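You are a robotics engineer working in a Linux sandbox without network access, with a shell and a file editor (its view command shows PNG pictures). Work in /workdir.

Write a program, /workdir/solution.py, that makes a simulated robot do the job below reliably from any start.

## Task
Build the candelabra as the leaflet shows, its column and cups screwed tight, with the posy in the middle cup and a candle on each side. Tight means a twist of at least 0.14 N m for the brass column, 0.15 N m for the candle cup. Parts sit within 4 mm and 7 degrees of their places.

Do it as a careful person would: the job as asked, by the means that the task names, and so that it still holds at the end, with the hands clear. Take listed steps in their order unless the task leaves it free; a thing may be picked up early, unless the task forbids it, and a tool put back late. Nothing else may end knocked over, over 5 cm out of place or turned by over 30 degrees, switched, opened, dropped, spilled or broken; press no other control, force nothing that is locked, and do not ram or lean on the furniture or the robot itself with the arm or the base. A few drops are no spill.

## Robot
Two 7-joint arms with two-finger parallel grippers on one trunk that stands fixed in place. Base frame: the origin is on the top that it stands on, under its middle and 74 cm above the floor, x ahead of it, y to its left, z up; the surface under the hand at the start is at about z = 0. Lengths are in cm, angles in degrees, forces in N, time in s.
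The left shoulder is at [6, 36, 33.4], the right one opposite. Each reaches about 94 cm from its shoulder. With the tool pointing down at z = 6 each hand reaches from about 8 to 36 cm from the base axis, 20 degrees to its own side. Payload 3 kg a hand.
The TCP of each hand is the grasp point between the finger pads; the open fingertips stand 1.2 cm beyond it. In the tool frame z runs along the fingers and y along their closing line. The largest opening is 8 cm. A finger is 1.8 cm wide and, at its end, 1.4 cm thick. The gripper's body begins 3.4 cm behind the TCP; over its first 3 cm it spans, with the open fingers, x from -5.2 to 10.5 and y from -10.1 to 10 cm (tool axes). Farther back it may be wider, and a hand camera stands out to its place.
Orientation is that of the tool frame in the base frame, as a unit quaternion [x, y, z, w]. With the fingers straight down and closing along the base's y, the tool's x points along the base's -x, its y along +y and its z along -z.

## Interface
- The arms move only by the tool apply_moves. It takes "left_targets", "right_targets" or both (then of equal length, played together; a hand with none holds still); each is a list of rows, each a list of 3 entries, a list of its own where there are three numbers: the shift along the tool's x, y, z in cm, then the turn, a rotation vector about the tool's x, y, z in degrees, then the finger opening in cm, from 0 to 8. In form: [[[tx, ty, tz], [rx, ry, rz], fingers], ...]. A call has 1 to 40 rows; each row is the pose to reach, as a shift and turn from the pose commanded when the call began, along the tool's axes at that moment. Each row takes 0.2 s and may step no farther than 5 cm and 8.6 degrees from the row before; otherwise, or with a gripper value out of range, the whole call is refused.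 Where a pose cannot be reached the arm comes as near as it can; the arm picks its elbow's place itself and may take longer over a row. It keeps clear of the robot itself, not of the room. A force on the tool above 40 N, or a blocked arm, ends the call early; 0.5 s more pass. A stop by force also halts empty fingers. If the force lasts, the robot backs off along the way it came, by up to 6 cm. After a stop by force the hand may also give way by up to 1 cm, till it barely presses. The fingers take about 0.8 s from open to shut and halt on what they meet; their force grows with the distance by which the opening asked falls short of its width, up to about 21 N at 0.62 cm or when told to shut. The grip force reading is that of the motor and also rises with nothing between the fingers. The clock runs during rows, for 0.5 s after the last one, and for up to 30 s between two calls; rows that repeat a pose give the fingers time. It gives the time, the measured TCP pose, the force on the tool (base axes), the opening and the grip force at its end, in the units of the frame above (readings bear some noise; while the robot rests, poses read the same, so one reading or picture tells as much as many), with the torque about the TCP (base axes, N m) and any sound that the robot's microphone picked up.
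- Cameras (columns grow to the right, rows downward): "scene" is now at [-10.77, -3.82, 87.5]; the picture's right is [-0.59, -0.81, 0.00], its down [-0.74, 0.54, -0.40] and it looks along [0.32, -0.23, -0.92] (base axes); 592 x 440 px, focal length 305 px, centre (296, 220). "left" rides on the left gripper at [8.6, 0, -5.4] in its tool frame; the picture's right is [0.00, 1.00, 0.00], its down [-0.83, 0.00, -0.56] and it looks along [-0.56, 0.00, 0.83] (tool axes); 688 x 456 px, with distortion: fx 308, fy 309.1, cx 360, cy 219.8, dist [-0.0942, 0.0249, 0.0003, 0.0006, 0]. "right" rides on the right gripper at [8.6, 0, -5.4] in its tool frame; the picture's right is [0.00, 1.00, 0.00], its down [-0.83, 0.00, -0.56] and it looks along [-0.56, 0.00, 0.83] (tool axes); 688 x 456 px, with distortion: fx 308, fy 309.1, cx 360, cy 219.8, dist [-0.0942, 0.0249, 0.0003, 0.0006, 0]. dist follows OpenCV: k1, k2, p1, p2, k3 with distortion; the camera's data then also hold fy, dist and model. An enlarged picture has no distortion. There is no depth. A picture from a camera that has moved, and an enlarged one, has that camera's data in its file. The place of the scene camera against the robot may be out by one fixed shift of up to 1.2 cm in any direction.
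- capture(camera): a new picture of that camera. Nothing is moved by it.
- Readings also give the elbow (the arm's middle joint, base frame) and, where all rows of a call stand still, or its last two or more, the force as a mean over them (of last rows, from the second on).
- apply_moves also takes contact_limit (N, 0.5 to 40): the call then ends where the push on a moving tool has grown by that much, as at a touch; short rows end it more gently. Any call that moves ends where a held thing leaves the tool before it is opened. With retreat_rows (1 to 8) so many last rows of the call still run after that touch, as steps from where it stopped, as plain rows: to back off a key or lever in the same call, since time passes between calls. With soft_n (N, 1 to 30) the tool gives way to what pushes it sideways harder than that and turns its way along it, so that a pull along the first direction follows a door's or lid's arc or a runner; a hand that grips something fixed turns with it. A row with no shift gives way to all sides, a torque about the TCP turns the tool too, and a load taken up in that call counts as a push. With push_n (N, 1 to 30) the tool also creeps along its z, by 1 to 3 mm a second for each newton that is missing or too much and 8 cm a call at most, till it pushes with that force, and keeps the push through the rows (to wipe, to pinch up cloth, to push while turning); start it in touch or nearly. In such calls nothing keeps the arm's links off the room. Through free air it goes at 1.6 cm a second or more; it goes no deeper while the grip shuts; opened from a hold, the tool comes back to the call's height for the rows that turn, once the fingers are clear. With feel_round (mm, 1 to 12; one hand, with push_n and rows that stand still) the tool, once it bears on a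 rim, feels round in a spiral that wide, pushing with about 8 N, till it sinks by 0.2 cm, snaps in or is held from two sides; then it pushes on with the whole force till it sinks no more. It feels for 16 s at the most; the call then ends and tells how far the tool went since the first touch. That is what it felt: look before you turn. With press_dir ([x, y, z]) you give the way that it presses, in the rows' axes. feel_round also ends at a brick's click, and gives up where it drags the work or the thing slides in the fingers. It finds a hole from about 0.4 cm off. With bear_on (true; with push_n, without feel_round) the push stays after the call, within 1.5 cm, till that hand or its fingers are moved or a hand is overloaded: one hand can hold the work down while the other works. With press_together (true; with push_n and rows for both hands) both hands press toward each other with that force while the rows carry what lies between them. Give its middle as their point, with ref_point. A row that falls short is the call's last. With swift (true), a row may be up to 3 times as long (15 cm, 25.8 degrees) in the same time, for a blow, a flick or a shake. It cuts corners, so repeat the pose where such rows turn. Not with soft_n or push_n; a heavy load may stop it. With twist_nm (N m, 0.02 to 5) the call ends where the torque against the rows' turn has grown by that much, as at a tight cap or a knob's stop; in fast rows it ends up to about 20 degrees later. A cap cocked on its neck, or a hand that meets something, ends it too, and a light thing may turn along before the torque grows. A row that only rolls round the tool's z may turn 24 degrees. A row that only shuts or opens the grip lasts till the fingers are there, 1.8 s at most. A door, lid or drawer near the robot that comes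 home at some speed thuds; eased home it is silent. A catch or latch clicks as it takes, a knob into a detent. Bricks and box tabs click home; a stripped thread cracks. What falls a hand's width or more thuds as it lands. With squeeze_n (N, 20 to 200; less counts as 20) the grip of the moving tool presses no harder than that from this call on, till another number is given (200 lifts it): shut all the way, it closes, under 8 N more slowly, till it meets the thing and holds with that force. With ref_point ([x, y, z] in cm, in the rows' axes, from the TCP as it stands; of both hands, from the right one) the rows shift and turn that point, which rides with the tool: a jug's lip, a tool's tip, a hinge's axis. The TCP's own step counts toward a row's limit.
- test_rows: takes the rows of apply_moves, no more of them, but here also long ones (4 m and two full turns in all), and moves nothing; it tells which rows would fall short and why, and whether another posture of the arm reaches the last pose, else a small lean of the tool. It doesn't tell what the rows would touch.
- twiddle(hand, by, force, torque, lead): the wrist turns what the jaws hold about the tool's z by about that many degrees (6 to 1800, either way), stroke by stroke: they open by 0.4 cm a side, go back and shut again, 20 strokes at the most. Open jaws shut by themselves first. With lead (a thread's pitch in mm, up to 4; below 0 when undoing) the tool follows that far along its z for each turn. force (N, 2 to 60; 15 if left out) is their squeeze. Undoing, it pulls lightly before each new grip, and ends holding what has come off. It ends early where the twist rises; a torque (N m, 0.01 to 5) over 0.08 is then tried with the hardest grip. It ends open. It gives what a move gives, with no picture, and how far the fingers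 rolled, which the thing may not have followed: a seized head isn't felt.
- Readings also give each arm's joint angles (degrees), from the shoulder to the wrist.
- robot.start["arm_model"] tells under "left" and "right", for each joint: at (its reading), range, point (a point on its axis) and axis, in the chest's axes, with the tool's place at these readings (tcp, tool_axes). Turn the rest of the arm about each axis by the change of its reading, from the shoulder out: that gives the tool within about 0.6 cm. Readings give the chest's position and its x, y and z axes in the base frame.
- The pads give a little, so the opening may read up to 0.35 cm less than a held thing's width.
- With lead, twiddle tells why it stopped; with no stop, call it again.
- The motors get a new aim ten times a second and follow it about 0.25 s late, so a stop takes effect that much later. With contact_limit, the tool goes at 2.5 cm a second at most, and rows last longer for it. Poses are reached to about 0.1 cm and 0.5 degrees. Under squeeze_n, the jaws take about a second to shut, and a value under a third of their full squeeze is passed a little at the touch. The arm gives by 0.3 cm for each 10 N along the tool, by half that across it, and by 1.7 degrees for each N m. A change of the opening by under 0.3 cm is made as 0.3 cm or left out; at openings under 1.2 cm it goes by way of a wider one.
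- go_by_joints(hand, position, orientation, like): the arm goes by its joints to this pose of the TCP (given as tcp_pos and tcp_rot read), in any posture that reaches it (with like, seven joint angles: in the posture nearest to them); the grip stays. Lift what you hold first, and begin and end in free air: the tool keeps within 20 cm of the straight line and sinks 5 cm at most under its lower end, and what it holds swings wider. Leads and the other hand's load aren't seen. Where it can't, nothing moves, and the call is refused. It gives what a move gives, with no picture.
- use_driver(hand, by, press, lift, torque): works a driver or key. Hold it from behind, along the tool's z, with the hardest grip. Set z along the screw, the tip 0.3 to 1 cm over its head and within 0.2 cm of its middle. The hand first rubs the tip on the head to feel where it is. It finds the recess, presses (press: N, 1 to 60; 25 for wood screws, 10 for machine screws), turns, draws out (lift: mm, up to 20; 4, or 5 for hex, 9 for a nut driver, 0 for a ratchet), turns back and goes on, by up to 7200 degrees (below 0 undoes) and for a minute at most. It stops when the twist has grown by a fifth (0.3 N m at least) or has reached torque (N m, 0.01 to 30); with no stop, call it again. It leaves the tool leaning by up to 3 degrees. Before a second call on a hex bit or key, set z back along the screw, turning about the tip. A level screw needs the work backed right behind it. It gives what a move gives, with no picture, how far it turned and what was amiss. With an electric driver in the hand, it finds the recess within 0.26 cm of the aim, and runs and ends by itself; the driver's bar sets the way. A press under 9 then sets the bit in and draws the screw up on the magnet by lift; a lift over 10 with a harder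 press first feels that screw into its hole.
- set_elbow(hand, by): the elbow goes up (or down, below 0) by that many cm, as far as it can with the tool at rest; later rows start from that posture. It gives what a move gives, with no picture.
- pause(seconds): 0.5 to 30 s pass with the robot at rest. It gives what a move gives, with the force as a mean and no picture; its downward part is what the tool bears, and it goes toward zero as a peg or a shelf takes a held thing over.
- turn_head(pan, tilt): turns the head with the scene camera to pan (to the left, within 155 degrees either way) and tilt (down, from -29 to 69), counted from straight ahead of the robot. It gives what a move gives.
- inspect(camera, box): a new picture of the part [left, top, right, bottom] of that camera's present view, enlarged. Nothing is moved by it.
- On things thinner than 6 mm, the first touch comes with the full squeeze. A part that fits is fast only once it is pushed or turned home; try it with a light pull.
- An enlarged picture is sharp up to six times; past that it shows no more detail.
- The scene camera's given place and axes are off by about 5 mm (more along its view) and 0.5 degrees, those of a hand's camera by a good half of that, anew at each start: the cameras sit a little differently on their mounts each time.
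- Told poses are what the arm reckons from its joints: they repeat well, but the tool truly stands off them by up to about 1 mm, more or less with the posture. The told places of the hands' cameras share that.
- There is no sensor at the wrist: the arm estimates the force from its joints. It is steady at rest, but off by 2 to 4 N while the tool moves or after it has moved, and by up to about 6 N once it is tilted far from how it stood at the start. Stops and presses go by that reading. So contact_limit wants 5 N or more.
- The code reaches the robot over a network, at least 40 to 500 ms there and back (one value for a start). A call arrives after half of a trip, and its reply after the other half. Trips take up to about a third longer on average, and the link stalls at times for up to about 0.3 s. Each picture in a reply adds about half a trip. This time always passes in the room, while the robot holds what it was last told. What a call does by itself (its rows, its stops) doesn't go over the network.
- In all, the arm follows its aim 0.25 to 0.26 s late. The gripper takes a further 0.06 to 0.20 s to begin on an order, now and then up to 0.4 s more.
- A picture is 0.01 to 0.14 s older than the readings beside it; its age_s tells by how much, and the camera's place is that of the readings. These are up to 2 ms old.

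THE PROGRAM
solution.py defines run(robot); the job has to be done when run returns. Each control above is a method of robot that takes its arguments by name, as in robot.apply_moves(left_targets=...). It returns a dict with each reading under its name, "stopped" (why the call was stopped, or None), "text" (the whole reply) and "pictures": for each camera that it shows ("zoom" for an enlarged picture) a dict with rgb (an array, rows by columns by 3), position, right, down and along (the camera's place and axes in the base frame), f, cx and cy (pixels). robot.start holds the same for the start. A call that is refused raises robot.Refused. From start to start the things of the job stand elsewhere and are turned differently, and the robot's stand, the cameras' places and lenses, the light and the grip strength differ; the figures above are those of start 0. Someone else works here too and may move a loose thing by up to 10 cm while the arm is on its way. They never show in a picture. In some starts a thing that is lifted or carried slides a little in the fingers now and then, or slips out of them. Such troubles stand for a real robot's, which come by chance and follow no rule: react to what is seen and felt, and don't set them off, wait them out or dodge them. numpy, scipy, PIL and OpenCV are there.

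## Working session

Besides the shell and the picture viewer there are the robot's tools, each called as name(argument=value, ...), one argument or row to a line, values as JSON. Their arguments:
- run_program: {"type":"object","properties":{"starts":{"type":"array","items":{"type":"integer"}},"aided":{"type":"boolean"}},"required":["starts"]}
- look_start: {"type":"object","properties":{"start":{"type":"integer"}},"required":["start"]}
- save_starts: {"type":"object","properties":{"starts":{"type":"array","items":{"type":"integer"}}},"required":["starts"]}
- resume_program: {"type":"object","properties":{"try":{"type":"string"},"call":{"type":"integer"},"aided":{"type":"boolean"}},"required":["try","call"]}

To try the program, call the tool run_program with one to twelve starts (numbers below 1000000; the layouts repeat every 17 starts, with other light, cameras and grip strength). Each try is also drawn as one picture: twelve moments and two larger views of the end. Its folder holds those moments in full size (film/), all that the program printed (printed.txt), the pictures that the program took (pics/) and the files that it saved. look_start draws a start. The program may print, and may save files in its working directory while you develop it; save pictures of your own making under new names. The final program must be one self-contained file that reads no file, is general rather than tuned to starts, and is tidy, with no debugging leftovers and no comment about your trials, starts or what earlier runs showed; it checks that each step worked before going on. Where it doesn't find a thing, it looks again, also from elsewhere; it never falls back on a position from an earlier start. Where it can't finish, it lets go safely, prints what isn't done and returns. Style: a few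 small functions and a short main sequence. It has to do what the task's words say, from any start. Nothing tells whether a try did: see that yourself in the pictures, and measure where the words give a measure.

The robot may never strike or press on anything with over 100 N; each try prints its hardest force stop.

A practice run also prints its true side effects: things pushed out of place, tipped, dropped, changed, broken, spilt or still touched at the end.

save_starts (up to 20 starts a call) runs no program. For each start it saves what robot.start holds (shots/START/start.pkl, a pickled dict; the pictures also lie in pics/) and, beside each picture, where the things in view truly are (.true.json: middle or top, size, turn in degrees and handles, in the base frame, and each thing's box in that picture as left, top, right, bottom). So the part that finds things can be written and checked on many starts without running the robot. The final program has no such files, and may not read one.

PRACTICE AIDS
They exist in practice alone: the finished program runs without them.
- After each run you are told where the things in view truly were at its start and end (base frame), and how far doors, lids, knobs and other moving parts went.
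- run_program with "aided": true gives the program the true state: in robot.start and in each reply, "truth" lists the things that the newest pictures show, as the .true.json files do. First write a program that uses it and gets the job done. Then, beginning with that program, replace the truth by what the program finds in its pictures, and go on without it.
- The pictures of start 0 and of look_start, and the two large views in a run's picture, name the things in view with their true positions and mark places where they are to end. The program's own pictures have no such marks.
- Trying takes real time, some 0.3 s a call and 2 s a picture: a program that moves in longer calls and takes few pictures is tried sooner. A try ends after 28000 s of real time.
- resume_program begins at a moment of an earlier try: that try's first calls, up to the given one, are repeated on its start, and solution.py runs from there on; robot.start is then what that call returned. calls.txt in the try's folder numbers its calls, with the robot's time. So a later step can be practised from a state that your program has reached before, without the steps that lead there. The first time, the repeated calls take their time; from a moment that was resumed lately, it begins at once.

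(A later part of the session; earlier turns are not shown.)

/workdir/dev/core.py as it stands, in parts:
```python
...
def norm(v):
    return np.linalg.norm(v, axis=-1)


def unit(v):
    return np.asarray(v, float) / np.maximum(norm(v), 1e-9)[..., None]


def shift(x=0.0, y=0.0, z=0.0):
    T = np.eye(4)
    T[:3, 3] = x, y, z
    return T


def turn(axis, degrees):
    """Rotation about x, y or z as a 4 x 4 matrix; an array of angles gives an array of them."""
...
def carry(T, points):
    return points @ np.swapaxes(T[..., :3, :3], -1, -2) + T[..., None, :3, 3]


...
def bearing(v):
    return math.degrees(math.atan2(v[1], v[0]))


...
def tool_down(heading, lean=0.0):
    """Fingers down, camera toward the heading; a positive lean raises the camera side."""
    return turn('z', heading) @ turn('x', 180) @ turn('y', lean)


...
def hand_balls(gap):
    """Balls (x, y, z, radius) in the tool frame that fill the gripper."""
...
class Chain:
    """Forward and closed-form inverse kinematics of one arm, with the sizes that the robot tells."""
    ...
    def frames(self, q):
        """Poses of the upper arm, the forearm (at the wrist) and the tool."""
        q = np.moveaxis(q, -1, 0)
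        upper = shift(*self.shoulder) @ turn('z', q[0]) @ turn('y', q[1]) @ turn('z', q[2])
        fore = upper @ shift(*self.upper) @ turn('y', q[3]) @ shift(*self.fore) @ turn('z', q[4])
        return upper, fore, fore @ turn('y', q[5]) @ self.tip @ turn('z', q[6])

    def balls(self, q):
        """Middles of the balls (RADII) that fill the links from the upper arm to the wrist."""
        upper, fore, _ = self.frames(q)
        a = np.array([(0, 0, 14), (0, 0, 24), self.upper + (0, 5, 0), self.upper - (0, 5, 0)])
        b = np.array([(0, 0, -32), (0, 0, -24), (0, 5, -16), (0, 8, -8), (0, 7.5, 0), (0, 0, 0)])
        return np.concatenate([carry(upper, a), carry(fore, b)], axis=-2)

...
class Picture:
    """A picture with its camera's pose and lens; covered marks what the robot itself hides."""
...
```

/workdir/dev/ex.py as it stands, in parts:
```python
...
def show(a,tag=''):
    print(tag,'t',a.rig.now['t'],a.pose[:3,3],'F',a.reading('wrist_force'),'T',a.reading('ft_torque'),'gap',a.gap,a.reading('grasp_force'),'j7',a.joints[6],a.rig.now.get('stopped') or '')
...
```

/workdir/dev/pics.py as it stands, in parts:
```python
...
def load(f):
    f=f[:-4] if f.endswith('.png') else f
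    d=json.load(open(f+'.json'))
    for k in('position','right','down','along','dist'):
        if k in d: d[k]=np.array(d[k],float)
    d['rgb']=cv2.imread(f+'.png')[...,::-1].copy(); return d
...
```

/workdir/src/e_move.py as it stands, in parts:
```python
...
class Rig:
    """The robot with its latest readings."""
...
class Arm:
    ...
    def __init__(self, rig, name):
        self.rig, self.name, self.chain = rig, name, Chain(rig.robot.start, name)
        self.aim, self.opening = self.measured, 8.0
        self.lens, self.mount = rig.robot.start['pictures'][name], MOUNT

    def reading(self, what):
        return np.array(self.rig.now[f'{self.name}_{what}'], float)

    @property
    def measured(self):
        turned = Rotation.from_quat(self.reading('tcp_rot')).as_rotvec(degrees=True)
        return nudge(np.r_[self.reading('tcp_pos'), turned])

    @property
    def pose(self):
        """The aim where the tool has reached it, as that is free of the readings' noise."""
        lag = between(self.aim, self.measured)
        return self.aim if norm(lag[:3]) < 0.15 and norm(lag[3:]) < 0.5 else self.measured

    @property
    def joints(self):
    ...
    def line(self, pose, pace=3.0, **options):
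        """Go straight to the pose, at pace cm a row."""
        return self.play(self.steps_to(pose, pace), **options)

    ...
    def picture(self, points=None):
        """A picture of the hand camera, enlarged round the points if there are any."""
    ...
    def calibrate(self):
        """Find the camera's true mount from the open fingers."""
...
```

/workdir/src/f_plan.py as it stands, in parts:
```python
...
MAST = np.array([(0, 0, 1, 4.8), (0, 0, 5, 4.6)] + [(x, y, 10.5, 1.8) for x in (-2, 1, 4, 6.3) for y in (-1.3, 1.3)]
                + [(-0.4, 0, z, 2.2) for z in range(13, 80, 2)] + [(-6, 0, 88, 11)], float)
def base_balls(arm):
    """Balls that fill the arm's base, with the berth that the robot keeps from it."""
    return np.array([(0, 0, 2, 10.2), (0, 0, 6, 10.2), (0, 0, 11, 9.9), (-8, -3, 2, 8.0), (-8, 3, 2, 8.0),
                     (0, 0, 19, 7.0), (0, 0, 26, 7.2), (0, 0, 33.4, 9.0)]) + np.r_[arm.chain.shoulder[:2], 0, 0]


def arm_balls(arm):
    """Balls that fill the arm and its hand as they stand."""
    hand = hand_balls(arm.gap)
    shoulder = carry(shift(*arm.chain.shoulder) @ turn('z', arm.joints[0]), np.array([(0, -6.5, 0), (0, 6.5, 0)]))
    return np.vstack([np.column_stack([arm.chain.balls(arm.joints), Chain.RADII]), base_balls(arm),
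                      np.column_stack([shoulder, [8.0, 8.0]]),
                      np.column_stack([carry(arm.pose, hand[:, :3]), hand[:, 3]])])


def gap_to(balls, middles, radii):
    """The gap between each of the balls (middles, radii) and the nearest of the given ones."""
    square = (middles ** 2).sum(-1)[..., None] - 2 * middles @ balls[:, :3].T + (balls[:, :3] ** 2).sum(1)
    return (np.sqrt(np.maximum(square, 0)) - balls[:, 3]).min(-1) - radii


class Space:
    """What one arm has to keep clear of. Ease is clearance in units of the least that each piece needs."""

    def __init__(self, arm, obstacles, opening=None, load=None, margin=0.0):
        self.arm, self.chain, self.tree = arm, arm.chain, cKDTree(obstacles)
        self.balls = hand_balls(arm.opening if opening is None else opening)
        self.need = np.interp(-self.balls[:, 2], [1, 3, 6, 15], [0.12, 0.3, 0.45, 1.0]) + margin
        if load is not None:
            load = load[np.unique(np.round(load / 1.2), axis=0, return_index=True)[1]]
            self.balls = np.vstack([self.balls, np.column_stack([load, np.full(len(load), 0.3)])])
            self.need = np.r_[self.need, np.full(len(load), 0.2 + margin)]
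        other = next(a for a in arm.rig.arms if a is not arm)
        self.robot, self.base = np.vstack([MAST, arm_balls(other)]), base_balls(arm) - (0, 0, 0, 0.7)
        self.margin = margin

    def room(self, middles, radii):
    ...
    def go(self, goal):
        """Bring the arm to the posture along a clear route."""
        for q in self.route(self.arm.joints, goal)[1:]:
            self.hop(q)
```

View /workdir/runs/024_start13/film.png

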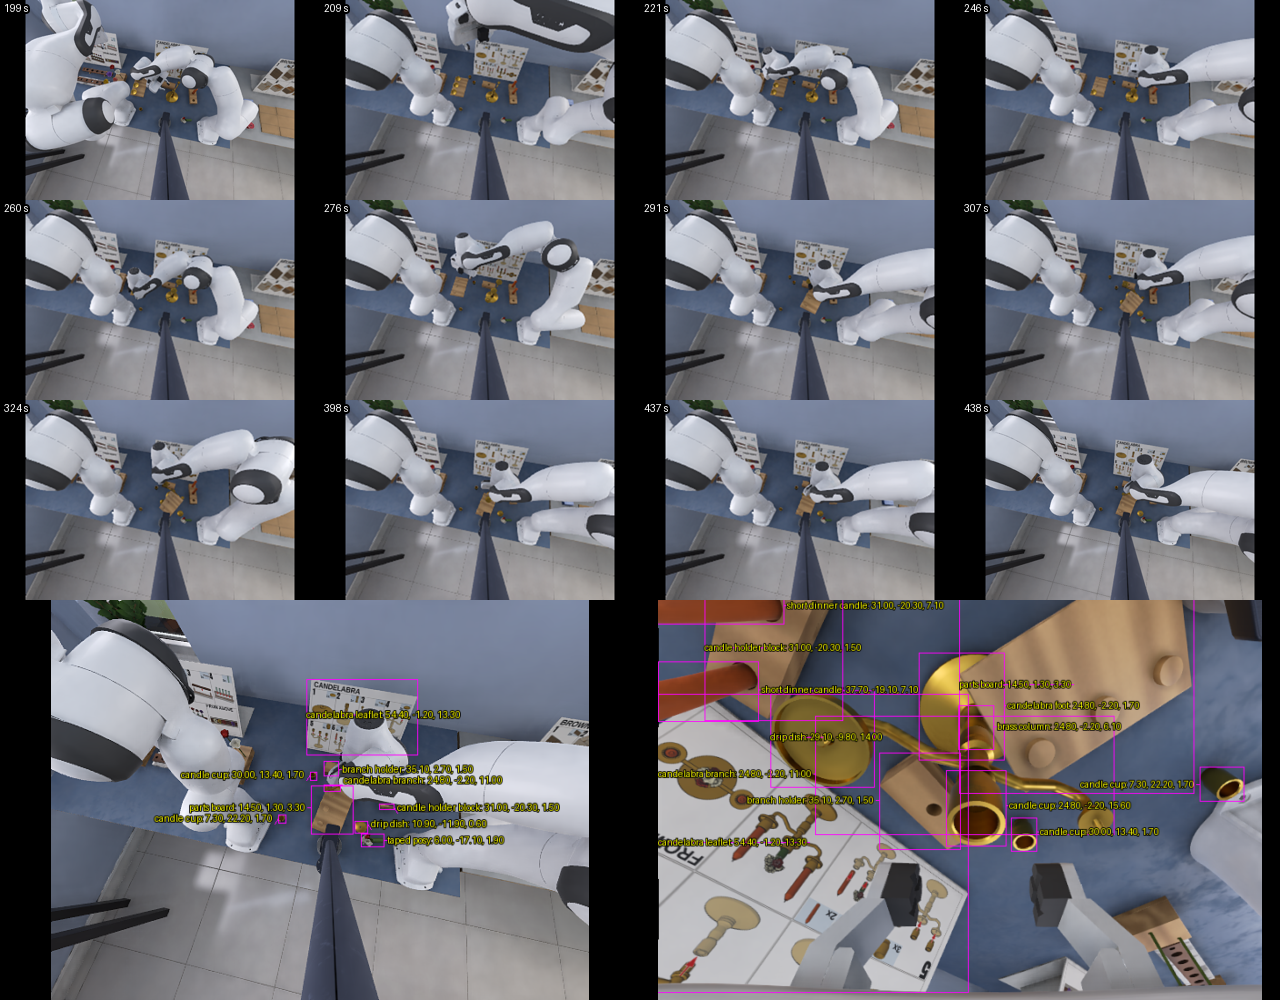

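```bash
cd /workdir
cat > /tmp/t.py <<'EOF'
from w1 import *
class R: start=pickle.load(open('shots/13/start.pkl','rb'))
rig=Rig(R); L,a=rig.arms
for q in ([0,-25,0,100,0,70,0],[0,-30,0,115,0,70,0],[0,-20,0,100,0,90,0],[0,-35,0,125,0,70,0]):
    q=np.array(q,float); u,f,t=L.chain.frames(q); print(q,'elbow',L.chain.balls(q)[2],'wrist',f[:3,3],'tcp',t[:3,3],t[:3,2])
for s in range(17):
    st=pickle.load(open(f'shots/{s}/start.pkl','rb')); print(s,st['left_tcp_pos'],st['right_tcp_pos'],st['left_finger_gap'],st['right_finger_gap'])
EOF
./py /tmp/t.py
```

```text
[  0. -25.   0. 100.   0.  70.   0.] elbow [ 0.12 41.01 65.53] wrist [35.08 36.01 83.43] tcp [54.16 36.01 71.53] [ 0.57  0.   -0.82]
[  0. -30.   0. 115.   0.  70.   0.] elbow [-2.66 41.01 64.89] wrist [34.88 36.01 76.46] tcp [51.61 36.01 61.42] [ 0.42  0.   -0.91]
[  0. -20.   0. 100.   0.  90.   0.] elbow [ 2.94 41.01 65.92] wrist [39.33 36.01 80.71] tcp [51.59 36.01 61.85] [ 0.17  0.   -0.98]
[  0. -35.   0. 125.   0.  70.   0.] elbow [-5.37 41.01 64.02] wrist [33.03 36.01 72.27] tcp [48.39 36.01 55.82] [ 0.34  0.   -0.94]
0 [47.7, -8.66, 24.69] [37.04, -45.14, 26.86] 7.99 7.99
1 [61.71, -2.44, 31.05] [42.92, -51.94, 34.86] 8.01 8.01
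2 [47.86, 27.59, 30.95] [54.87, -10.95, 26.79] 7.99 7.99
3 [53.42, 20.84, 31.63] [51.17, -21.09, 27.45] 8.0 8.0
4 [62.13, -6.64, 31.47] [6.93, -77.98, 28.19] 8.01 8.01
5 [47.21, 43.04, 33.95] [53.98, -5.93, 30.48] 8.0 8.0
6 [40.34, 53.83, 29.33] [56.93, 0.07, 33.0] 8.01 8.01
7 [48.83, 41.13, 31.95] [53.94, -5.55, 24.76] 7.99 7.99
8 [50.38, 38.85, 32.35] [57.69, -9.38, 32.67] 8.01 8.01
9 [43.15, 54.4, 34.88] [57.12, 3.68, 34.06] 7.99 7.99
10 [47.54, 41.47, 32.28] [48.49, -0.71, 24.47] 7.99 7.99
11 [42.94, 46.4, 34.3] [55.8, 4.68, 30.77] 7.99 7.99
12 [49.15, 26.78, 27.23] [52.99, -14.03, 24.23] 8.0 8.0
13 [46.43, 37.67, 30.0] [58.34, -10.07, 33.22] 8.01 8.01
14 [46.37, 48.58, 30.64] [56.49, -1.08, 24.2] 8.0 8.0
15 [41.3, 56.16, 24.03] [56.56, 8.51, 27.22] 8.0 8.0
16 [42.81, 50.58, 26.59] [56.52, -2.31, 30.64] 8.0 8.0
```

```bash
cd /workdir && python3 - <<'EOF'
s=open('src/e_move.py').read()
s=s.replace('''        self.rig, self.name, self.chain = rig, name, Chain(rig.robot.start, name)
''','''        self.rig, self.name, self.chain = rig, name, Chain(rig.robot.start, name)
        self.side = np.sign(self.chain.shoulder[1])
''')
s=s.replace('''    def reading(self, what):''','''    @property
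    def other(self):
        return next(arm for arm in self.rig.arms if arm is not self)

    def reading(self, what):''')
open('src/e_move.py','w').write(s)
s=open('src/f_plan.py').read()
i=s.index('def arm_balls'); j=s.index('def gap_to')
s=s[:i]+'''def arm_balls(arm, q):
    """Balls that fill the arm and its hand in the posture q."""
    hand = hand_balls(arm.gap)
    shoulder = carry(shift(*arm.chain.shoulder) @ turn('z', q[0]), np.array([(0, -6.5, 0), (0, 6.5, 0)]))
    return np.vstack([np.column_stack([arm.chain.balls(q), Chain.RADII + 1]), base_balls(arm),
                      np.column_stack([shoulder, [8.0, 8.0]]),
                      np.column_stack([carry(arm.chain.frames(q)[2], hand[:, :3]), hand[:, 3]])])


def rest_posture(arm, spot):
    """A high posture in which the arm, with its wide shoulder, is out of the way of work at the spot."""
    away = spot[:2] - arm.chain.shoulder[:2]
    swung = 90 if norm(away) > 34 else (arm.side * bearing(away) + 20) % 180 - 20
    return np.array([arm.side * min(swung, 140), -28, 0, 122, 0, 75, -45.0])


'''+s[j:]
s=s.replace('''    def __init__(self, arm, obstacles, opening=None, load=None, margin=0.0):''','''    def __init__(self, arm, obstacles, opening=None, load=None, margin=0.0, other=None):''')
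s=s.replace('''        other = next(a for a in arm.rig.arms if a is not arm)
        self.robot, self.base = np.vstack([MAST, arm_balls(other)]), base_balls(arm) - (0, 0, 0, 0.7)
        self.margin = margin
''','''        self.robot = np.vstack([MAST, arm_balls(arm.other, arm.other.joints if other is None else other)])
        self.base, self.margin = base_balls(arm) - (0, 0, 0, 0.7), margin
''')
open('src/f_plan.py','w').write(s)
EOF
cat > src/g_look.py <<'EOF'


# ---------------------------------------------------------------- finding things

def lattice(*axes):
    return np.stack(np.meshgrid(*axes, indexing='ij'), -1).reshape(-1, len(axes))


HEADINGS = np.arange(0, 360, 15.0)
UNSEEN = np.vstack([lattice(np.arange(-20, 70, 2), np.arange(-110, 110, 2), [28.0]),
                    lattice([68.0], np.arange(-110, 110, 2), np.arange(28, 80, 2))])
LOOKOUTS = [(38, 7), (16, 15), (37, 36), (18, 60)]


def hide_robot(picture, rig, arm):
    """Mark the pixels in which the arms and the mast may show."""
    own = np.column_stack([arm.chain.balls(arm.joints), Chain.RADII])
    balls = np.vstack([MAST, own, arm_balls(arm.other, arm.other.joints)[:10]]
                      + [base_balls(a) - (0, 0, 0, 1.5) for a in rig.arms])
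    rows, columns = picture.covered.shape
    rays = unit(picture.ray(lattice(np.arange(0, rows, 4), np.arange(0, columns, 4))[:, ::-1] + 1.5))
    middles = balls[:, :3] - picture.pose[:3, 3]
    along = rays @ middles.T
    hit = ((along > balls[:, 3]) & ((middles ** 2).sum(1) - along ** 2 < balls[:, 3] ** 2)).any(1)
    picture.covered |= np.kron(hit.reshape(-(-rows // 4), -1), np.ones((4, 4), np.uint8))[:rows, :columns]


def rest(arm, obstacles, spot=np.zeros(2)):
    q = rest_posture(arm, spot)
    if abs(q - arm.joints).max() > 22:
        Space(arm, obstacles, margin=1.5).go(q)


def overview(rig, height):
    """Pictures straight down on the whole work top from both hands."""
    pictures = []
    for arm in rig.arms:
        rest(arm.other, UNSEEN)
        for x, y in LOOKOUTS:
            space = Space(arm, UNSEEN, margin=1.0)
            poses = shift(x, arm.side * y, height) @ tool_down(HEADINGS, 30) @ shift(*-MOUNT[:3, 3])
            plans = space.plans(poses[:, None], 1.5 * abs(np.sin(np.radians(HEADINGS))))
            if plans:
                space.go(plans[0][2][0])
                pictures.append(arm.picture())
                hide_robot(pictures[-1], rig, arm)
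                pictures[-1].truth = rig.now.get('truth')  # DEV
    return pictures
EOF
./build
cat > solution.py <<'EOF'
import sys; sys.path.insert(0,'/workdir/dev')
from w1 import *
def run(robot):
    rig=Rig(robot)
    for a in rig.arms: a.line(shift(z=max(42-a.aim[2,3],1))@a.aim)
    qs=[a.calibrate() for a in rig.arms]
    order=sorted(rig.arms,key=lambda a:-a.side*a.aim[1,3])
    for a in order: rest(a,UNSEEN)
    pics=overview(rig,48)
    for p in pics: p.rgb=p.rgb.astype(np.uint8); p.red=p.yellow=None
    pickle.dump(([p.__dict__ for p in pics],robot.start['arm_model']),open('survey.pkl','wb'))
    print(np.round(qs,2),len(pics))
EOF
```

```text
(no output)
```

run_program(
  starts=[4,13],
  aided=true,
)

```text
start 4: the program ran to its end; ended at 53 s after 38 calls; force stops 0; side effects: none; picture: runs/025_start4/film.png
truly, at the start (base frame, cm): candelabra foot middle [19.6, -28.7, 1.7], turned -14.0 degrees; candelabra branch middle [30.5, -35.7, 1.3], turned -91.0 degrees; drip dish middle [24.6, -5.4, 2.2], turned 88.0 degrees; drip dish middle [31.6, -5.7, 2.2], turned 88.0 degrees; drip dish middle [38.6, -5.9, 2.2], turned 88.0 degrees; short dinner candle middle [21.7, -61.8, 7.1], turned 105.0 degrees; short dinner candle middle [28.2, -60.0, 7.1], turned 105.0 degrees; taped posy middle [7.2, -50.0, 1.9], turned 75.0 degrees; brass column middle [27.3, -47.9, 1.4], turned 168.0 degrees; candle cup middle [5.5, -22.8, 1.7], turned 34.0 degrees; candle cup middle [31.3, -12.5, 2.5], turned 88.0 degrees; candle cup middle [38.3, -12.7, 2.5], turned 88.0 degrees; candelabra leaflet middle [53.9, -25.7, 13.3], turned -90.0 degrees; candle holder block middle [21.7, -61.8, 1.5], turned -75.0 degrees; red ranunculus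 middle [35.4, 12.0, 8.7], turned 90.0 degrees; white rose middle [31.8, 6.0, 8.9], turned 90.0 degrees
truly, at the end (base frame, cm): candelabra foot middle [19.6, -28.7, 1.7], turned -14.0 degrees; candelabra branch middle [30.5, -35.7, 1.3], turned -91.0 degrees; drip dish middle [24.6, -5.4, 2.2], turned 88.0 degrees; drip dish middle [31.6, -5.7, 2.2], turned 88.0 degrees; drip dish middle [38.6, -5.9, 2.2], turned 88.0 degrees; short dinner candle middle [21.7, -61.8, 7.1], turned 105.0 degrees; short dinner candle middle [28.2, -60.0, 7.1], turned 105.0 degrees; taped posy middle [7.2, -50.0, 1.9], turned 75.0 degrees; brass column middle [27.3, -47.9, 1.4], turned 168.0 degrees; candle cup middle [5.5, -22.8, 1.7], turned 34.0 degrees; candle cup middle [31.3, -12.5, 2.5], turned 88.0 degrees; candle cup middle [38.3, -12.7, 2.5], turned 88.0 degrees; candle holder block middle [21.7, -61.8, 1.5], turned -75.0 degrees
[0.87 0.9 ] 8

start 13: the program ran to its end; ended at 54 s after 40 calls; force stops 0; side effects: none; picture: runs/025_start13/film.png
truly, at the start (base frame, cm): candelabra foot middle [24.8, -2.1, 1.7], turned -92.0 degrees; candelabra branch middle [41.5, 0.9, 1.3], turned -91.0 degrees; drip dish middle [21.7, 32.5, 2.2], turned 90.0 degrees; drip dish middle [28.7, 32.5, 2.2], turned 90.0 degrees; drip dish middle [35.7, 32.5, 2.2], turned 90.0 degrees; short dinner candle middle [31.0, -20.3, 7.1], turned 100.0 degrees; short dinner candle middle [37.7, -19.1, 7.1], turned 100.0 degrees; taped posy middle [6.0, -17.1, 1.9], turned -154.0 degrees; brass column middle [23.7, 13.7, 1.4], turned 107.0 degrees; candle cup middle [7.3, 22.2, 1.7], turned 167.0 degrees; candle cup middle [34.8, 16.7, 1.7], turned -98.0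 degrees; candle cup middle [39.8, 21.9, 1.7], turned 30.0 degrees; white rose middle [31.8, 46.0, 8.9], turned 90.0 degrees; red ranunculus middle [35.4, 52.0, 8.7], turned 90.0 degrees; candelabra leaflet middle [54.4, -1.2, 13.3], turned -91.0 degrees; purple rose middle [28.3, 52.0, 8.9], turned 90.0 degrees
truly, at the end (base frame, cm): candelabra foot middle [24.8, -2.1, 1.7], turned -92.0 degrees; candelabra branch middle [41.5, 0.9, 1.3], turned -91.0 degrees; drip dish middle [21.7, 32.5, 2.2], turned 90.0 degrees; drip dish middle [28.7, 32.5, 2.2], turned 90.0 degrees; drip dish middle [35.7, 32.5, 2.2], turned 90.0 degrees; short dinner candle middle [31.0, -20.3, 7.1], turned 100.0 degrees; short dinner candle middle [37.7, -19.1, 7.1], turned 100.0 degrees; taped posy middle [6.0, -17.1, 1.9], turned -154.0 degrees; brass column middle [23.7, 13.7, 1.4], turned 107.0 degrees; candle cup middle [7.3, 22.2, 1.7], turned 167.0 degrees; candle cup middle [34.8, 16.7, 1.7], turned -98.0 degrees; candle cup middle [39.8, 21.9, 1.7], turned 30.0 degrees
[0.88 0.88] 8
```

```bash
cd /workdir && cat > dev/sv.py <<'EOF'
from w1 import *
import glob,json
def survey_of(path):
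    ds,model=pickle.load(open(path,'rb')); out=[]
    for d in ds:
        p=Picture.__new__(Picture); p.__dict__.update(d); rgb=p.rgb; p.rgb=rgb.astype(np.float32)
        log=np.log(cv2.GaussianBlur(p.rgb,(0,0),.6)+6); p.red,p.yellow=log[...,0]-log[...,1],log[...,1]-log[...,2]
        out.append(p)
    return out
def sheet(ims,cols,name='/tmp/m.png',scale=1):
    ims=list(ims)+[np.zeros_like(ims[0])]*(-len(ims)%cols)
    im=np.vstack([np.hstack(ims[i:i+cols]) for i in range(0,len(ims),cols)])
    cv2.imwrite(name,cv2.resize(im,None,fx=scale,fy=scale,interpolation=cv2.INTER_AREA if scale<1 else cv2.INTER_NEAREST))
def bgr(p):
    im=p.rgb[...,::-1].astype(np.uint8).copy(); im[p.covered>0]//=2; return im
EOF
./py -c "
from sv import *
P=survey_of('runs/025_start4/survey.pkl'); sheet([bgr(p) for p in P],3,scale=.78)"
```

```text
(no output)
```

View /tmp/m.png

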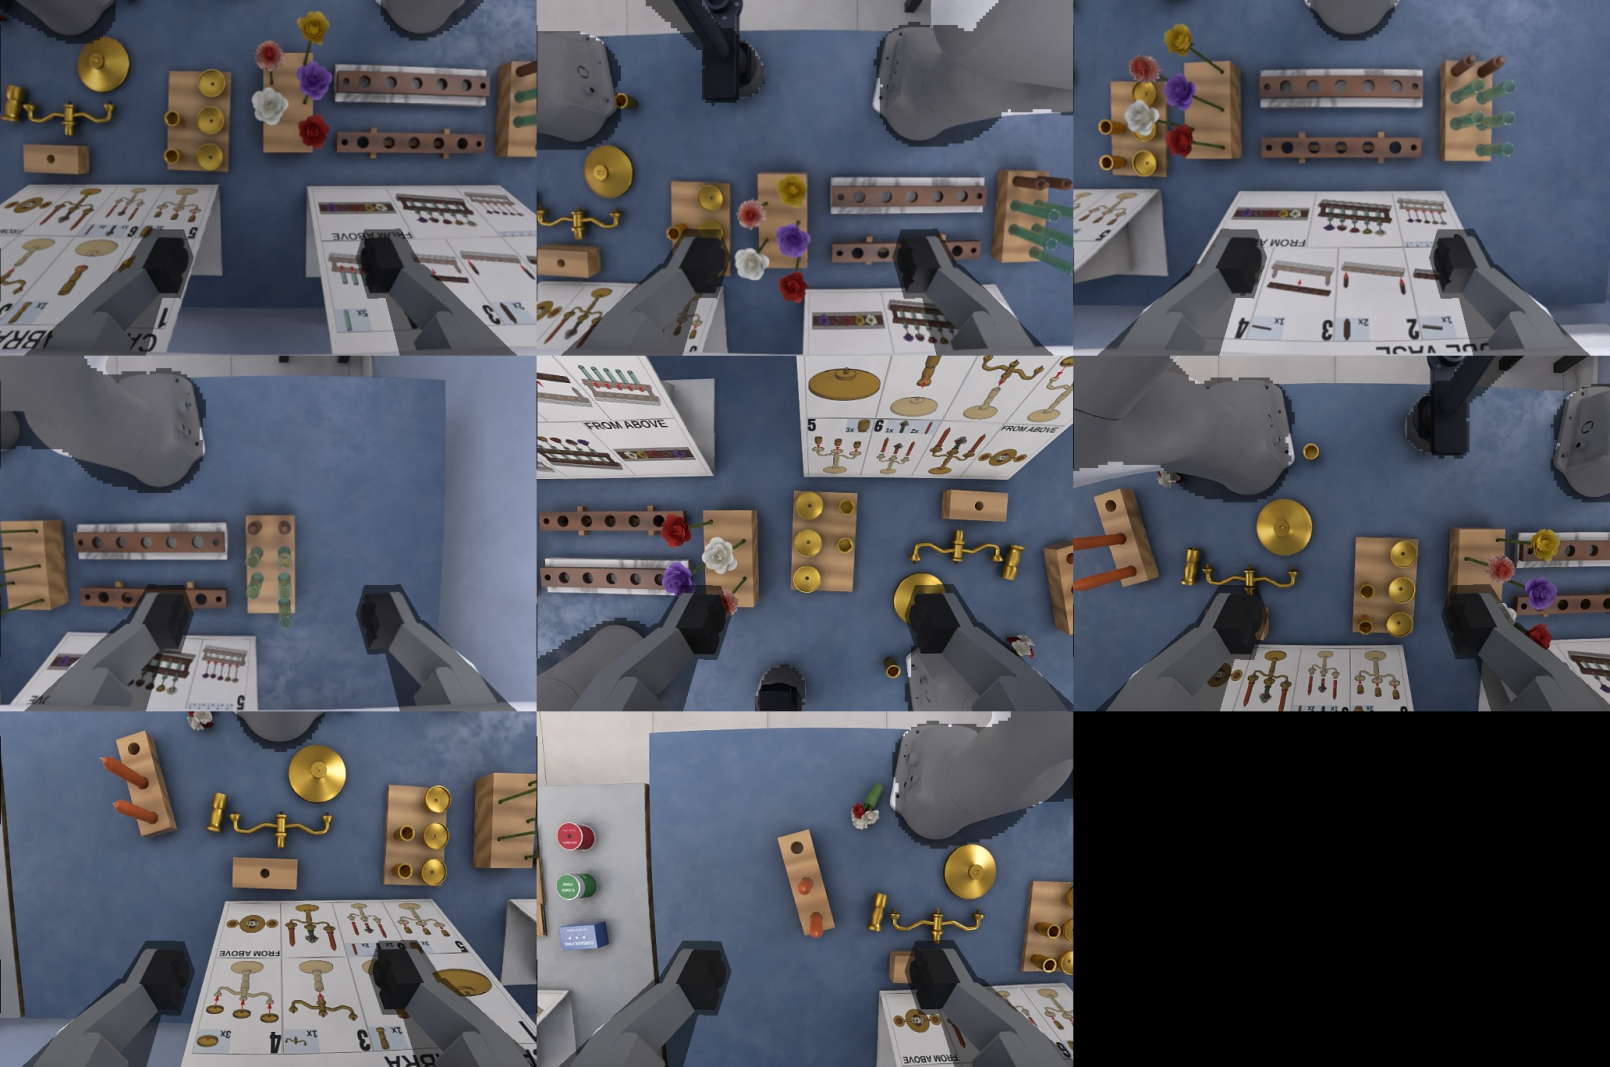

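```bash
cd /workdir && cat > /tmp/t.py <<'EOF'
from w1 import *
class R: start=pickle.load(open('shots/13/start.pkl','rb'))
rig=Rig(R); L,a=rig.arms
for q in ([0,-28,0,122,0,75,0],[0,-35,0,135,0,85,0],[0,-40,0,135,0,95,0],[0,-35,0,130,0,100,0]):
    q=np.array(q,float); u,f,t=L.chain.frames(q); print(q,'elbow',L.chain.balls(q)[2],'wrist',f[:3,3],'tcp',t[:3,3],t[:3,2])
EOF
./py /tmp/t.py
python3 - <<'EOF'
s=open('/workdir/src/f_plan.py').read()
s=s.replace("-28, 0, 122, 0, 75, -45.0]","-38, 0, 135, 0, 92, -45.0]")
open('/workdir/src/f_plan.py','w').write(s)
s=open('/workdir/src/g_look.py').read()
i=s.index('UNSEEN ='); j=s.index('LOOKOUTS')
s=s[:i]+'''WALLS = np.vstack([lattice([68.0], np.arange(-90, 90, 2), np.arange(20, 90, 2)),
                   lattice(np.arange(-30, 70, 2), [-88.0, 88.0], np.arange(0, 90, 2))])
UNSEEN = np.vstack([lattice(np.arange(-20, 70, 2), np.arange(-90, 90, 2), [28.0]), WALLS])
'''+s[j:]
open('/workdir/src/g_look.py','w').write(s)
EOF
./build
```

```text
[  0. -28.   0. 122.   0.  75.   0.] elbow [-1.55 41.01 65.18] wrist [37.33 36.01 70.72] tcp [49.92 36.01 52.08] [ 0.19  0.   -0.98]
[  0. -35.   0. 135.   0.  85.   0.] elbow [-5.37 41.01 64.02] wrist [33.88 36.01 65.47] tcp [40.85 36.01 44.08] [-0.09  0.   -1.  ]
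[  0. -40.   0. 135.   0.  95.   0.] elbow [-8.   41.01 62.91] wrist [30.98 36.01 67.78] tcp [36.05 36.01 45.86] [-0.17  0.   -0.98]
[  0. -35.   0. 130.   0. 100.   0.] elbow [-5.37 41.01 64.02] wrist [33.6  36.01 68.89] tcp [36.75 36.01 46.61] [-0.26  0.   -0.97]
```

run_program(
  starts=[17,18,19,20,22,23,24,25],
  aided=true,
)

```text
start 17: the program ran to its end; ended at 51 s after 41 calls; force stops 0; side effects: none; picture: runs/026_start17/film.png
truly, at the start (base frame, cm): candelabra foot middle [24.1, -22.4, 1.7], turned 97.0 degrees; candelabra branch middle [28.1, -38.1, 3.5], turned 5.0 degrees; drip dish middle [10.9, -0.1, 2.2], turned 101.0 degrees; drip dish middle [17.8, 1.2, 2.2], turned 101.0 degrees; drip dish middle [24.7, 2.6, 2.2], turned 101.0 degrees; short dinner candle middle [24.7, -48.6, 7.1], turned 114.0 degrees; short dinner candle middle [31.0, -45.9, 7.1], turned 114.0 degrees; brass column middle [12.5, -16.3, 1.4], turned -42.0 degrees; candle cup middle [12.3, -6.8, 2.5], turned 101.0 degrees; candle cup middle [34.0, -11.7, 1.7], turned -47.0 degrees; candle cup middle [26.0, -4.1, 2.5], turned 101.0 degrees; candelabra leaflet middle [51.9, -32.8, 13.3], turned -93.0 degrees; candle holder block middle [24.7, -48.6, 1.5], turned -66.0 degrees; white rose middle [31.8, 16.0, 8.9], turned 90.0 degrees; branch holder middle [36.2, -24.0, 1.5], turned -90.0 degrees; red ranunculus middle [35.3, 22.0, 8.7], turned 90.0 degrees
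truly, at the end (base frame, cm): candelabra foot middle [24.1, -22.4, 1.7], turned 97.0 degrees; candelabra branch middle [28.1, -38.1, 3.5], turned 5.0 degrees; drip dish middle [10.9, -0.1, 2.2], turned 101.0 degrees; drip dish middle [17.8, 1.2, 2.2], turned 101.0 degrees; drip dish middle [24.7, 2.6, 2.2], turned 101.0 degrees; short dinner candle middle [24.7, -48.6, 7.1], turned 114.0 degrees; short dinner candle middle [31.0, -45.9, 7.1], turned 114.0 degrees; taped posy middle [20.6, -57.8, 1.9], turned -74.0 degrees; brass column middle [12.5, -16.3, 1.4], turned -42.0 degrees; candle cup middle [12.3, -6.8, 2.5], turned 101.0 degrees; candle cup middle [34.0, -11.7, 1.7], turned -47.0 degrees; candle cup middle [26.0, -4.1, 2.5], turned 101.0 degrees; candle holder block middle [24.7, -48.6, 1.5], turned -66.0 degrees
[0.8  0.83] 8

start 18: the program ran to its end; ended at 55 s after 41 calls; force stops 0; side effects: none; picture: runs/026_start18/film.png
truly, at the start (base frame, cm): candelabra foot middle [23.7, -38.7, 1.7], turned -13.0 degrees; candelabra branch middle [38.6, -38.0, 4.4], turned -83.0 degrees; drip dish middle [21.7, -7.5, 2.2], turned 90.0 degrees; drip dish middle [28.7, -7.5, 2.2], turned 90.0 degrees; drip dish middle [35.7, -7.5, 2.2], turned 90.0 degrees; short dinner candle middle [31.4, -54.5, 7.1], turned 92.0 degrees; short dinner candle middle [38.1, -54.3, 7.1], turned 92.0 degrees; brass column middle [5.4, -11.8, 1.4], turned -171.0 degrees; candle cup middle [15.7, -17.8, 1.5], turned 94.0 degrees; candle cup middle [30.3, -26.3, 1.7], turned -21.0 degrees; candle cup middle [38.4, -21.3, 1.7], turned -161.0 degrees; branch holder middle [38.6, -38.0, 1.5], turned -83.0 degrees; candelabra leaflet middle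 [55.7, -27.8, 13.3], turned -96.0 degrees; white rose middle [31.8, 6.0, 8.9], turned 90.0 degrees; red ranunculus middle [35.4, 12.0, 8.7], turned 90.0 degrees; candle holder block middle [31.4, -54.5, 1.5], turned -88.0 degrees
truly, at the end (base frame, cm): candelabra foot middle [23.7, -38.7, 1.7], turned -13.0 degrees; candelabra branch middle [38.6, -38.0, 4.4], turned -83.0 degrees; drip dish middle [21.7, -7.5, 2.2], turned 90.0 degrees; drip dish middle [28.7, -7.5, 2.2], turned 90.0 degrees; drip dish middle [35.7, -7.5, 2.2], turned 90.0 degrees; short dinner candle middle [31.4, -54.5, 7.1], turned 92.0 degrees; short dinner candle middle [38.1, -54.3, 7.1], turned 92.0 degrees; taped posy middle [12.5, -56.6, 1.9], turned -44.0 degrees; brass column middle [5.4, -11.8, 1.4], turned -171.0 degrees; candle cup middle [15.7, -17.8, 1.5], turned 94.0 degrees; candle cup middle [30.3, -26.3, 1.7], turned -21.0 degrees; candle cup middle [38.4, -21.3, 1.7], turned -161.0 degrees; candle holder block middle [31.4, -54.5, 1.5], turned -88.0 degrees
[0.84 0.85] 8

start 19: the program ran to its end; ended at 51 s after 37 calls; force stops 0; side effects: none; picture: runs/026_start19/film.png
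truly, at the start (base frame, cm): candelabra foot middle [14.8, -1.5, 1.7], turned 132.0 degrees; candelabra branch middle [28.6, 2.4, 3.5], turned -92.0 degrees; drip dish middle [25.2, 24.1, 2.2], turned 94.0 degrees; drip dish middle [32.2, 24.6, 2.2], turned 94.0 degrees; drip dish middle [39.2, 25.1, 2.2], turned 94.0 degrees; short dinner candle middle [25.5, -26.5, 7.1], turned 118.0 degrees; short dinner candle middle [31.5, -23.2, 7.1], turned 118.0 degrees; taped posy middle [9.2, -17.9, 1.9], turned 113.0 degrees; brass column middle [3.5, 15.3, 1.4], turned -117.0 degrees; candle cup middle [13.9, 19.4, 1.7], turned -148.0 degrees; candle cup middle [16.6, 11.8, 1.7], turned -122.0 degrees; candle cup middle [40.8, 16.4, 2.5], turned -98.0 degrees; red ranunculus middle [35.4, 47.0, 8.7], turned 90.0 degrees; white rose middle [31.8, 41.0, 8.9], turned 90.0 degrees; candelabra leaflet middle [56.2, 0.4, 13.3], turned -87.0 degrees; purple rose middle [28.3, 47.0, 8.9], turned 90.0 degrees
truly, at the end (base frame, cm): candelabra foot middle [14.8, -1.5, 1.7], turned 132.0 degrees; candelabra branch middle [28.6, 2.4, 3.5], turned -92.0 degrees; drip dish middle [25.2, 24.1, 2.2], turned 94.0 degrees; drip dish middle [32.2, 24.6, 2.2], turned 94.0 degrees; drip dish middle [39.2, 25.1, 2.2], turned 94.0 degrees; short dinner candle middle [25.5, -26.5, 7.1], turned 118.0 degrees; short dinner candle middle [31.5, -23.2, 7.1], turned 118.0 degrees; taped posy middle [9.2, -17.9, 1.9], turned 113.0 degrees; brass column middle [3.5, 15.3, 1.4], turned -117.0 degrees; candle cup middle [13.9, 19.4, 1.7], turned -148.0 degrees; candle cup middle [16.6, 11.8, 1.7], turned -122.0 degrees; candle cup middle [40.8, 16.4, 2.5], turned -98.0 degrees; yellow ranunculus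 middle [21.4, 47.0, 8.6], turned 90.0 degrees; purple rose middle [28.3, 47.0, 8.9], turned 90.0 degrees; pink dahlia middle [24.9, 41.0, 8.6], turned 90.0 degrees
[0.87 0.86] 8

start 20: the program ran to its end; ended at 54 s after 38 calls; force stops 0; side effects: none; picture: runs/026_start20/film.png
truly, at the start (base frame, cm): candelabra foot middle [15.9, -13.1, 1.7], turned -172.0 degrees; candelabra branch middle [32.2, -4.9, 4.4], turned -79.0 degrees; drip dish middle [18.3, 26.9, 2.2], turned 78.0 degrees; drip dish middle [25.1, 25.4, 2.2], turned 78.0 degrees; drip dish middle [32.0, 24.0, 2.2], turned 78.0 degrees; short dinner candle middle [32.5, -29.6, 7.1], turned 120.0 degrees; short dinner candle middle [38.4, -26.2, 7.1], turned 120.0 degrees; taped posy middle [3.7, -19.7, 1.9], turned -86.0 degrees; brass column middle [17.2, 0.5, 1.4], turned -179.0 degrees; candle cup middle [16.9, 20.2, 2.5], turned 78.0 degrees; candle cup middle [21.0, 10.0, 1.7], turned -165.0 degrees; candle cup middle [30.6, 17.3, 2.5], turned 78.0 degrees; candelabra leaflet middle [51.5, 3.9, 13.3], turned -93.0 degrees; white rose middle [31.8, 36.0, 8.9], turned 90.0 degrees; red ranunculus middle [35.4, 42.0, 8.7], turned 90.0 degrees; candle holder block middle [32.5, -29.6, 1.5], turned -60.0 degrees
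truly, at the end (base frame, cm): candelabra foot middle [15.9, -13.1, 1.7], turned -172.0 degrees; candelabra branch middle [32.2, -4.9, 4.4], turned -79.0 degrees; drip dish middle [18.3, 26.9, 2.2], turned 78.0 degrees; drip dish middle [25.1, 25.4, 2.2], turned 78.0 degrees; drip dish middle [32.0, 24.0, 2.2], turned 78.0 degrees; short dinner candle middle [32.5, -29.6, 7.1], turned 120.0 degrees; short dinner candle middle [38.4, -26.2, 7.1], turned 120.0 degrees; taped posy middle [3.7, -19.7, 1.9], turned -86.0 degrees; brass column middle [17.2, 0.5, 1.4], turned -179.0 degrees; candle cup middle [16.9, 20.2, 2.5], turned 78.0 degrees; candle cup middle [21.0, 10.0, 1.7], turned -165.0 degrees; candle cup middle [30.6, 17.3, 2.5], turned 78.0 degrees; yellow ranunculus middle [21.4, 42.0, 8.6], turned 90.0 degrees
[0.83 0.85] 8

start 22: the program ran to its end; ended at 52 s after 40 calls; force stops 0; side effects: none; picture: runs/026_start22/film.png
truly, at the start (base frame, cm): candelabra foot middle [15.4, -6.0, 1.7], turned -89.0 degrees; candelabra branch middle [42.4, -1.0, 1.3], turned 87.0 degrees; drip dish middle [25.7, 36.6, 2.2], turned 87.0 degrees; drip dish middle [32.7, 36.2, 2.2], turned 87.0 degrees; drip dish middle [39.7, 35.9, 2.2], turned 87.0 degrees; short dinner candle middle [23.8, -17.6, 7.1], turned 84.0 degrees; short dinner candle middle [30.5, -18.3, 7.1], turned 84.0 degrees; taped posy middle [14.8, 8.0, 1.9], turned -76.0 degrees; brass column middle [14.3, 15.9, 1.4], turned 2.0 degrees; candle cup middle [15.0, 24.6, 1.7], turned 46.0 degrees; candle cup middle [25.9, 4.7, 1.7], turned -29.0 degrees; candle cup middle [39.3, 29.1, 2.5], turned 87.0 degrees; red ranunculus middle [35.4, 52.0, 8.7], turned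 90.0 degrees; white rose middle [31.8, 46.0, 8.9], turned 90.0 degrees; candelabra leaflet middle [56.1, 2.2, 13.3], turned -96.0 degrees; purple rose middle [28.3, 52.0, 8.9], turned 90.0 degrees
truly, at the end (base frame, cm): candelabra foot middle [15.4, -6.0, 1.7], turned -89.0 degrees; candelabra branch middle [42.4, -1.0, 1.3], turned 87.0 degrees; drip dish middle [25.7, 36.6, 2.2], turned 87.0 degrees; drip dish middle [32.7, 36.2, 2.2], turned 87.0 degrees; drip dish middle [39.7, 35.9, 2.2], turned 87.0 degrees; short dinner candle middle [23.8, -17.6, 7.1], turned 84.0 degrees; short dinner candle middle [30.5, -18.3, 7.1], turned 84.0 degrees; taped posy middle [14.8, 8.0, 1.9], turned -76.0 degrees; brass column middle [14.3, 15.9, 1.4], turned 2.0 degrees; candle cup middle [15.0, 24.6, 1.7], turned 46.0 degrees; candle cup middle [25.9, 4.7, 1.7], turned -29.0 degrees; candle cup middle [39.3, 29.1, 2.5], turned 87.0 degrees; yellow ranunculus middle [21.4, 52.0, 8.6], turned 90.0 degrees; purple rose middle [28.3, 52.0, 8.9], turned 90.0 degrees; pink dahlia middle [24.9, 46.0, 8.6], turned 90.0 degrees
[0.87 0.84] 8

start 23: the program ran to its end; ended at 56 s after 37 calls; force stops 0; side effects: none; picture: runs/026_start23/film.png
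truly, at the start (base frame, cm): candelabra foot middle [12.3, 7.0, 1.7], turned -89.0 degrees; candelabra branch middle [28.4, 0.8, 1.3], turned -86.0 degrees; drip dish middle [22.7, 34.6, 2.2], turned 99.0 degrees; drip dish middle [29.6, 35.7, 2.2], turned 99.0 degrees; drip dish middle [36.6, 36.8, 2.2], turned 99.0 degrees; short dinner candle middle [20.2, -21.2, 7.1], turned 52.0 degrees; short dinner candle middle [25.6, -25.5, 7.1], turned 52.0 degrees; taped posy middle [18.2, -11.9, 1.9], turned -118.0 degrees; brass column middle [27.1, 17.3, 1.4], turned -146.0 degrees; candle cup middle [23.8, 27.9, 2.5], turned 99.0 degrees; candle cup middle [30.7, 29.0, 2.5], turned 99.0 degrees; candle cup middle [37.6, 30.1, 2.5], turned 99.0 degrees; candelabra leaflet middle [55.3, 4.1, 13.3], turned -88.0 degrees; red ranunculus middle [35.4, 52.0, 8.7], turned 90.0 degrees; white rose middle [31.8, 46.0, 8.9], turned 90.0 degrees; purple rose middle [28.3, 52.0, 8.9], turned 90.0 degrees
truly, at the end (base frame, cm): candelabra foot middle [12.3, 7.0, 1.7], turned -89.0 degrees; candelabra branch middle [28.4, 0.8, 1.3], turned -86.0 degrees; drip dish middle [22.7, 34.6, 2.2], turned 99.0 degrees; drip dish middle [29.6, 35.7, 2.2], turned 99.0 degrees; drip dish middle [36.6, 36.8, 2.2], turned 99.0 degrees; short dinner candle middle [20.2, -21.2, 7.1], turned 52.0 degrees; short dinner candle middle [25.6, -25.5, 7.1], turned 52.0 degrees; taped posy middle [18.2, -11.9, 1.9], turned -118.0 degrees; brass column middle [27.1, 17.3, 1.4], turned -146.0 degrees; candle cup middle [23.8, 27.9, 2.5], turned 99.0 degrees; candle cup middle [30.7, 29.0, 2.5], turned 99.0 degrees; candle cup middle [37.6, 30.1, 2.5], turned 99.0 degrees; yellow ranunculus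 middle [21.4, 52.0, 8.6], turned 90.0 degrees; purple rose middle [28.3, 52.0, 8.9], turned 90.0 degrees; pink dahlia middle [24.9, 46.0, 8.6], turned 90.0 degrees
[0.93 0.91] 8

start 24: the program ran to its end; ended at 51 s after 39 calls; force stops 0; side effects: none; picture: runs/026_start24/film.png
truly, at the start (base frame, cm): candelabra foot middle [24.3, 0.5, 1.7], turned 170.0 degrees; candelabra branch middle [31.0, 14.0, 3.5], turned -159.0 degrees; drip dish middle [25.5, 35.7, 2.2], turned 69.0 degrees; drip dish middle [32.0, 33.2, 2.2], turned 69.0 degrees; drip dish middle [38.6, 30.7, 2.2], turned 69.0 degrees; short dinner candle middle [16.5, -11.7, 7.1], turned 93.0 degrees; short dinner candle middle [23.3, -11.4, 7.1], turned 93.0 degrees; taped posy middle [5.8, -12.8, 4.7], turned -106.0 degrees; brass column middle [11.3, -2.3, 1.4], turned 112.0 degrees; candle cup middle [3.9, 19.9, 1.7], turned 119.0 degrees; candle cup middle [29.6, 26.8, 2.5], turned 69.0 degrees; candle cup middle [36.2, 24.3, 2.5], turned 69.0 degrees; white rose middle [31.8, 46.0, 8.9], turned 90.0 degrees; red ranunculus middle [35.3, 52.0, 8.7], turned 90.0 degrees; purple rose middle [28.3, 52.0, 8.9], turned 90.0 degrees; pink dahlia middle [24.8, 46.0, 8.6], turned 90.0 degrees
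truly, at the end (base frame, cm): candelabra foot middle [24.3, 0.5, 1.7], turned 170.0 degrees; candelabra branch middle [31.0, 14.0, 3.5], turned -159.0 degrees; drip dish middle [25.5, 35.7, 2.2], turned 69.0 degrees; drip dish middle [32.0, 33.2, 2.2], turned 69.0 degrees; drip dish middle [38.6, 30.7, 2.2], turned 69.0 degrees; short dinner candle middle [16.5, -11.7, 7.1], turned 93.0 degrees; short dinner candle middle [23.3, -11.4, 7.1], turned 93.0 degrees; taped posy middle [5.8, -12.8, 4.7], turned -106.0 degrees; brass column middle [11.3, -2.3, 1.4], turned 112.0 degrees; candle cup middle [3.9, 19.9, 1.7], turned 119.0 degrees; candle cup middle [29.6, 26.8, 2.5], turned 69.0 degrees; candle cup middle [36.2, 24.3, 2.5], turned 69.0 degrees; yellow ranunculus middle [21.3, 52.0, 8.6], turned 90.0 degrees; purple rose middle [28.3, 52.0, 8.9], turned 90.0 degrees; pink dahlia middle [24.8, 46.0, 8.6], turned 90.0 degrees
[0.91 0.85] 8

start 25: the program ran to its end; ended at 66 s after 39 calls; force stops 0; side effects: none; picture: runs/026_start25/film.png
truly, at the start (base frame, cm): candelabra foot middle [16.8, -4.0, 1.7], turned 5.0 degrees; candelabra branch middle [43.0, 9.8, 3.5], turned 93.0 degrees; drip dish middle [23.1, 36.0, 2.2], turned 78.0 degrees; drip dish middle [29.9, 34.5, 2.2], turned 78.0 degrees; drip dish middle [36.7, 33.0, 2.2], turned 78.0 degrees; short dinner candle middle [32.4, -16.9, 7.1], turned 77.0 degrees; short dinner candle middle [39.0, -18.4, 7.1], turned 77.0 degrees; taped posy middle [9.8, -21.3, 1.9], turned 29.0 degrees; brass column middle [27.7, 10.4, 1.4], turned -104.0 degrees; candle cup middle [22.4, 18.2, 1.7], turned 64.0 degrees; candle cup middle [26.7, -2.1, 1.7], turned -29.0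 degrees; candle cup middle [35.3, 26.4, 2.5], turned 78.0 degrees; red ranunculus middle [35.3, 52.0, 8.7], turned 90.0 degrees; white rose middle [31.8, 46.0, 8.9], turned 90.0 degrees; candelabra leaflet middle [57.1, -1.4, 13.3], turned -88.0 degrees; purple rose middle [28.3, 52.0, 8.9], turned 90.0 degrees
truly, at the end (base frame, cm): candelabra foot middle [16.8, -4.0, 1.7], turned 5.0 degrees; candelabra branch middle [43.0, 9.8, 3.5], turned 93.0 degrees; drip dish middle [23.1, 36.0, 2.2], turned 78.0 degrees; drip dish middle [29.9, 34.5, 2.2], turned 78.0 degrees; drip dish middle [36.7, 33.0, 2.2], turned 78.0 degrees; short dinner candle middle [32.4, -16.9, 7.1], turned 77.0 degrees; short dinner candle middle [39.0, -18.4, 7.1], turned 77.0 degrees; taped posy middle [9.8, -21.3, 1.9], turned 29.0 degrees; brass column middle [27.7, 10.4, 1.4], turned -104.0 degrees; candle cup middle [22.4, 18.2, 1.7], turned 64.0 degrees; candle cup middle [26.7, -2.1, 1.7], turned -29.0 degrees; candle cup middle [35.3, 26.4, 2.5], turned 78.0 degrees; yellow ranunculus middle [21.3, 52.0, 8.6], turned 90.0 degrees; purple rose middle [28.3, 52.0, 8.9], turned 90.0 degrees; pink dahlia middle [24.8, 46.0, 8.6], turned 90.0 degrees
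[0.86 0.87] 8
```

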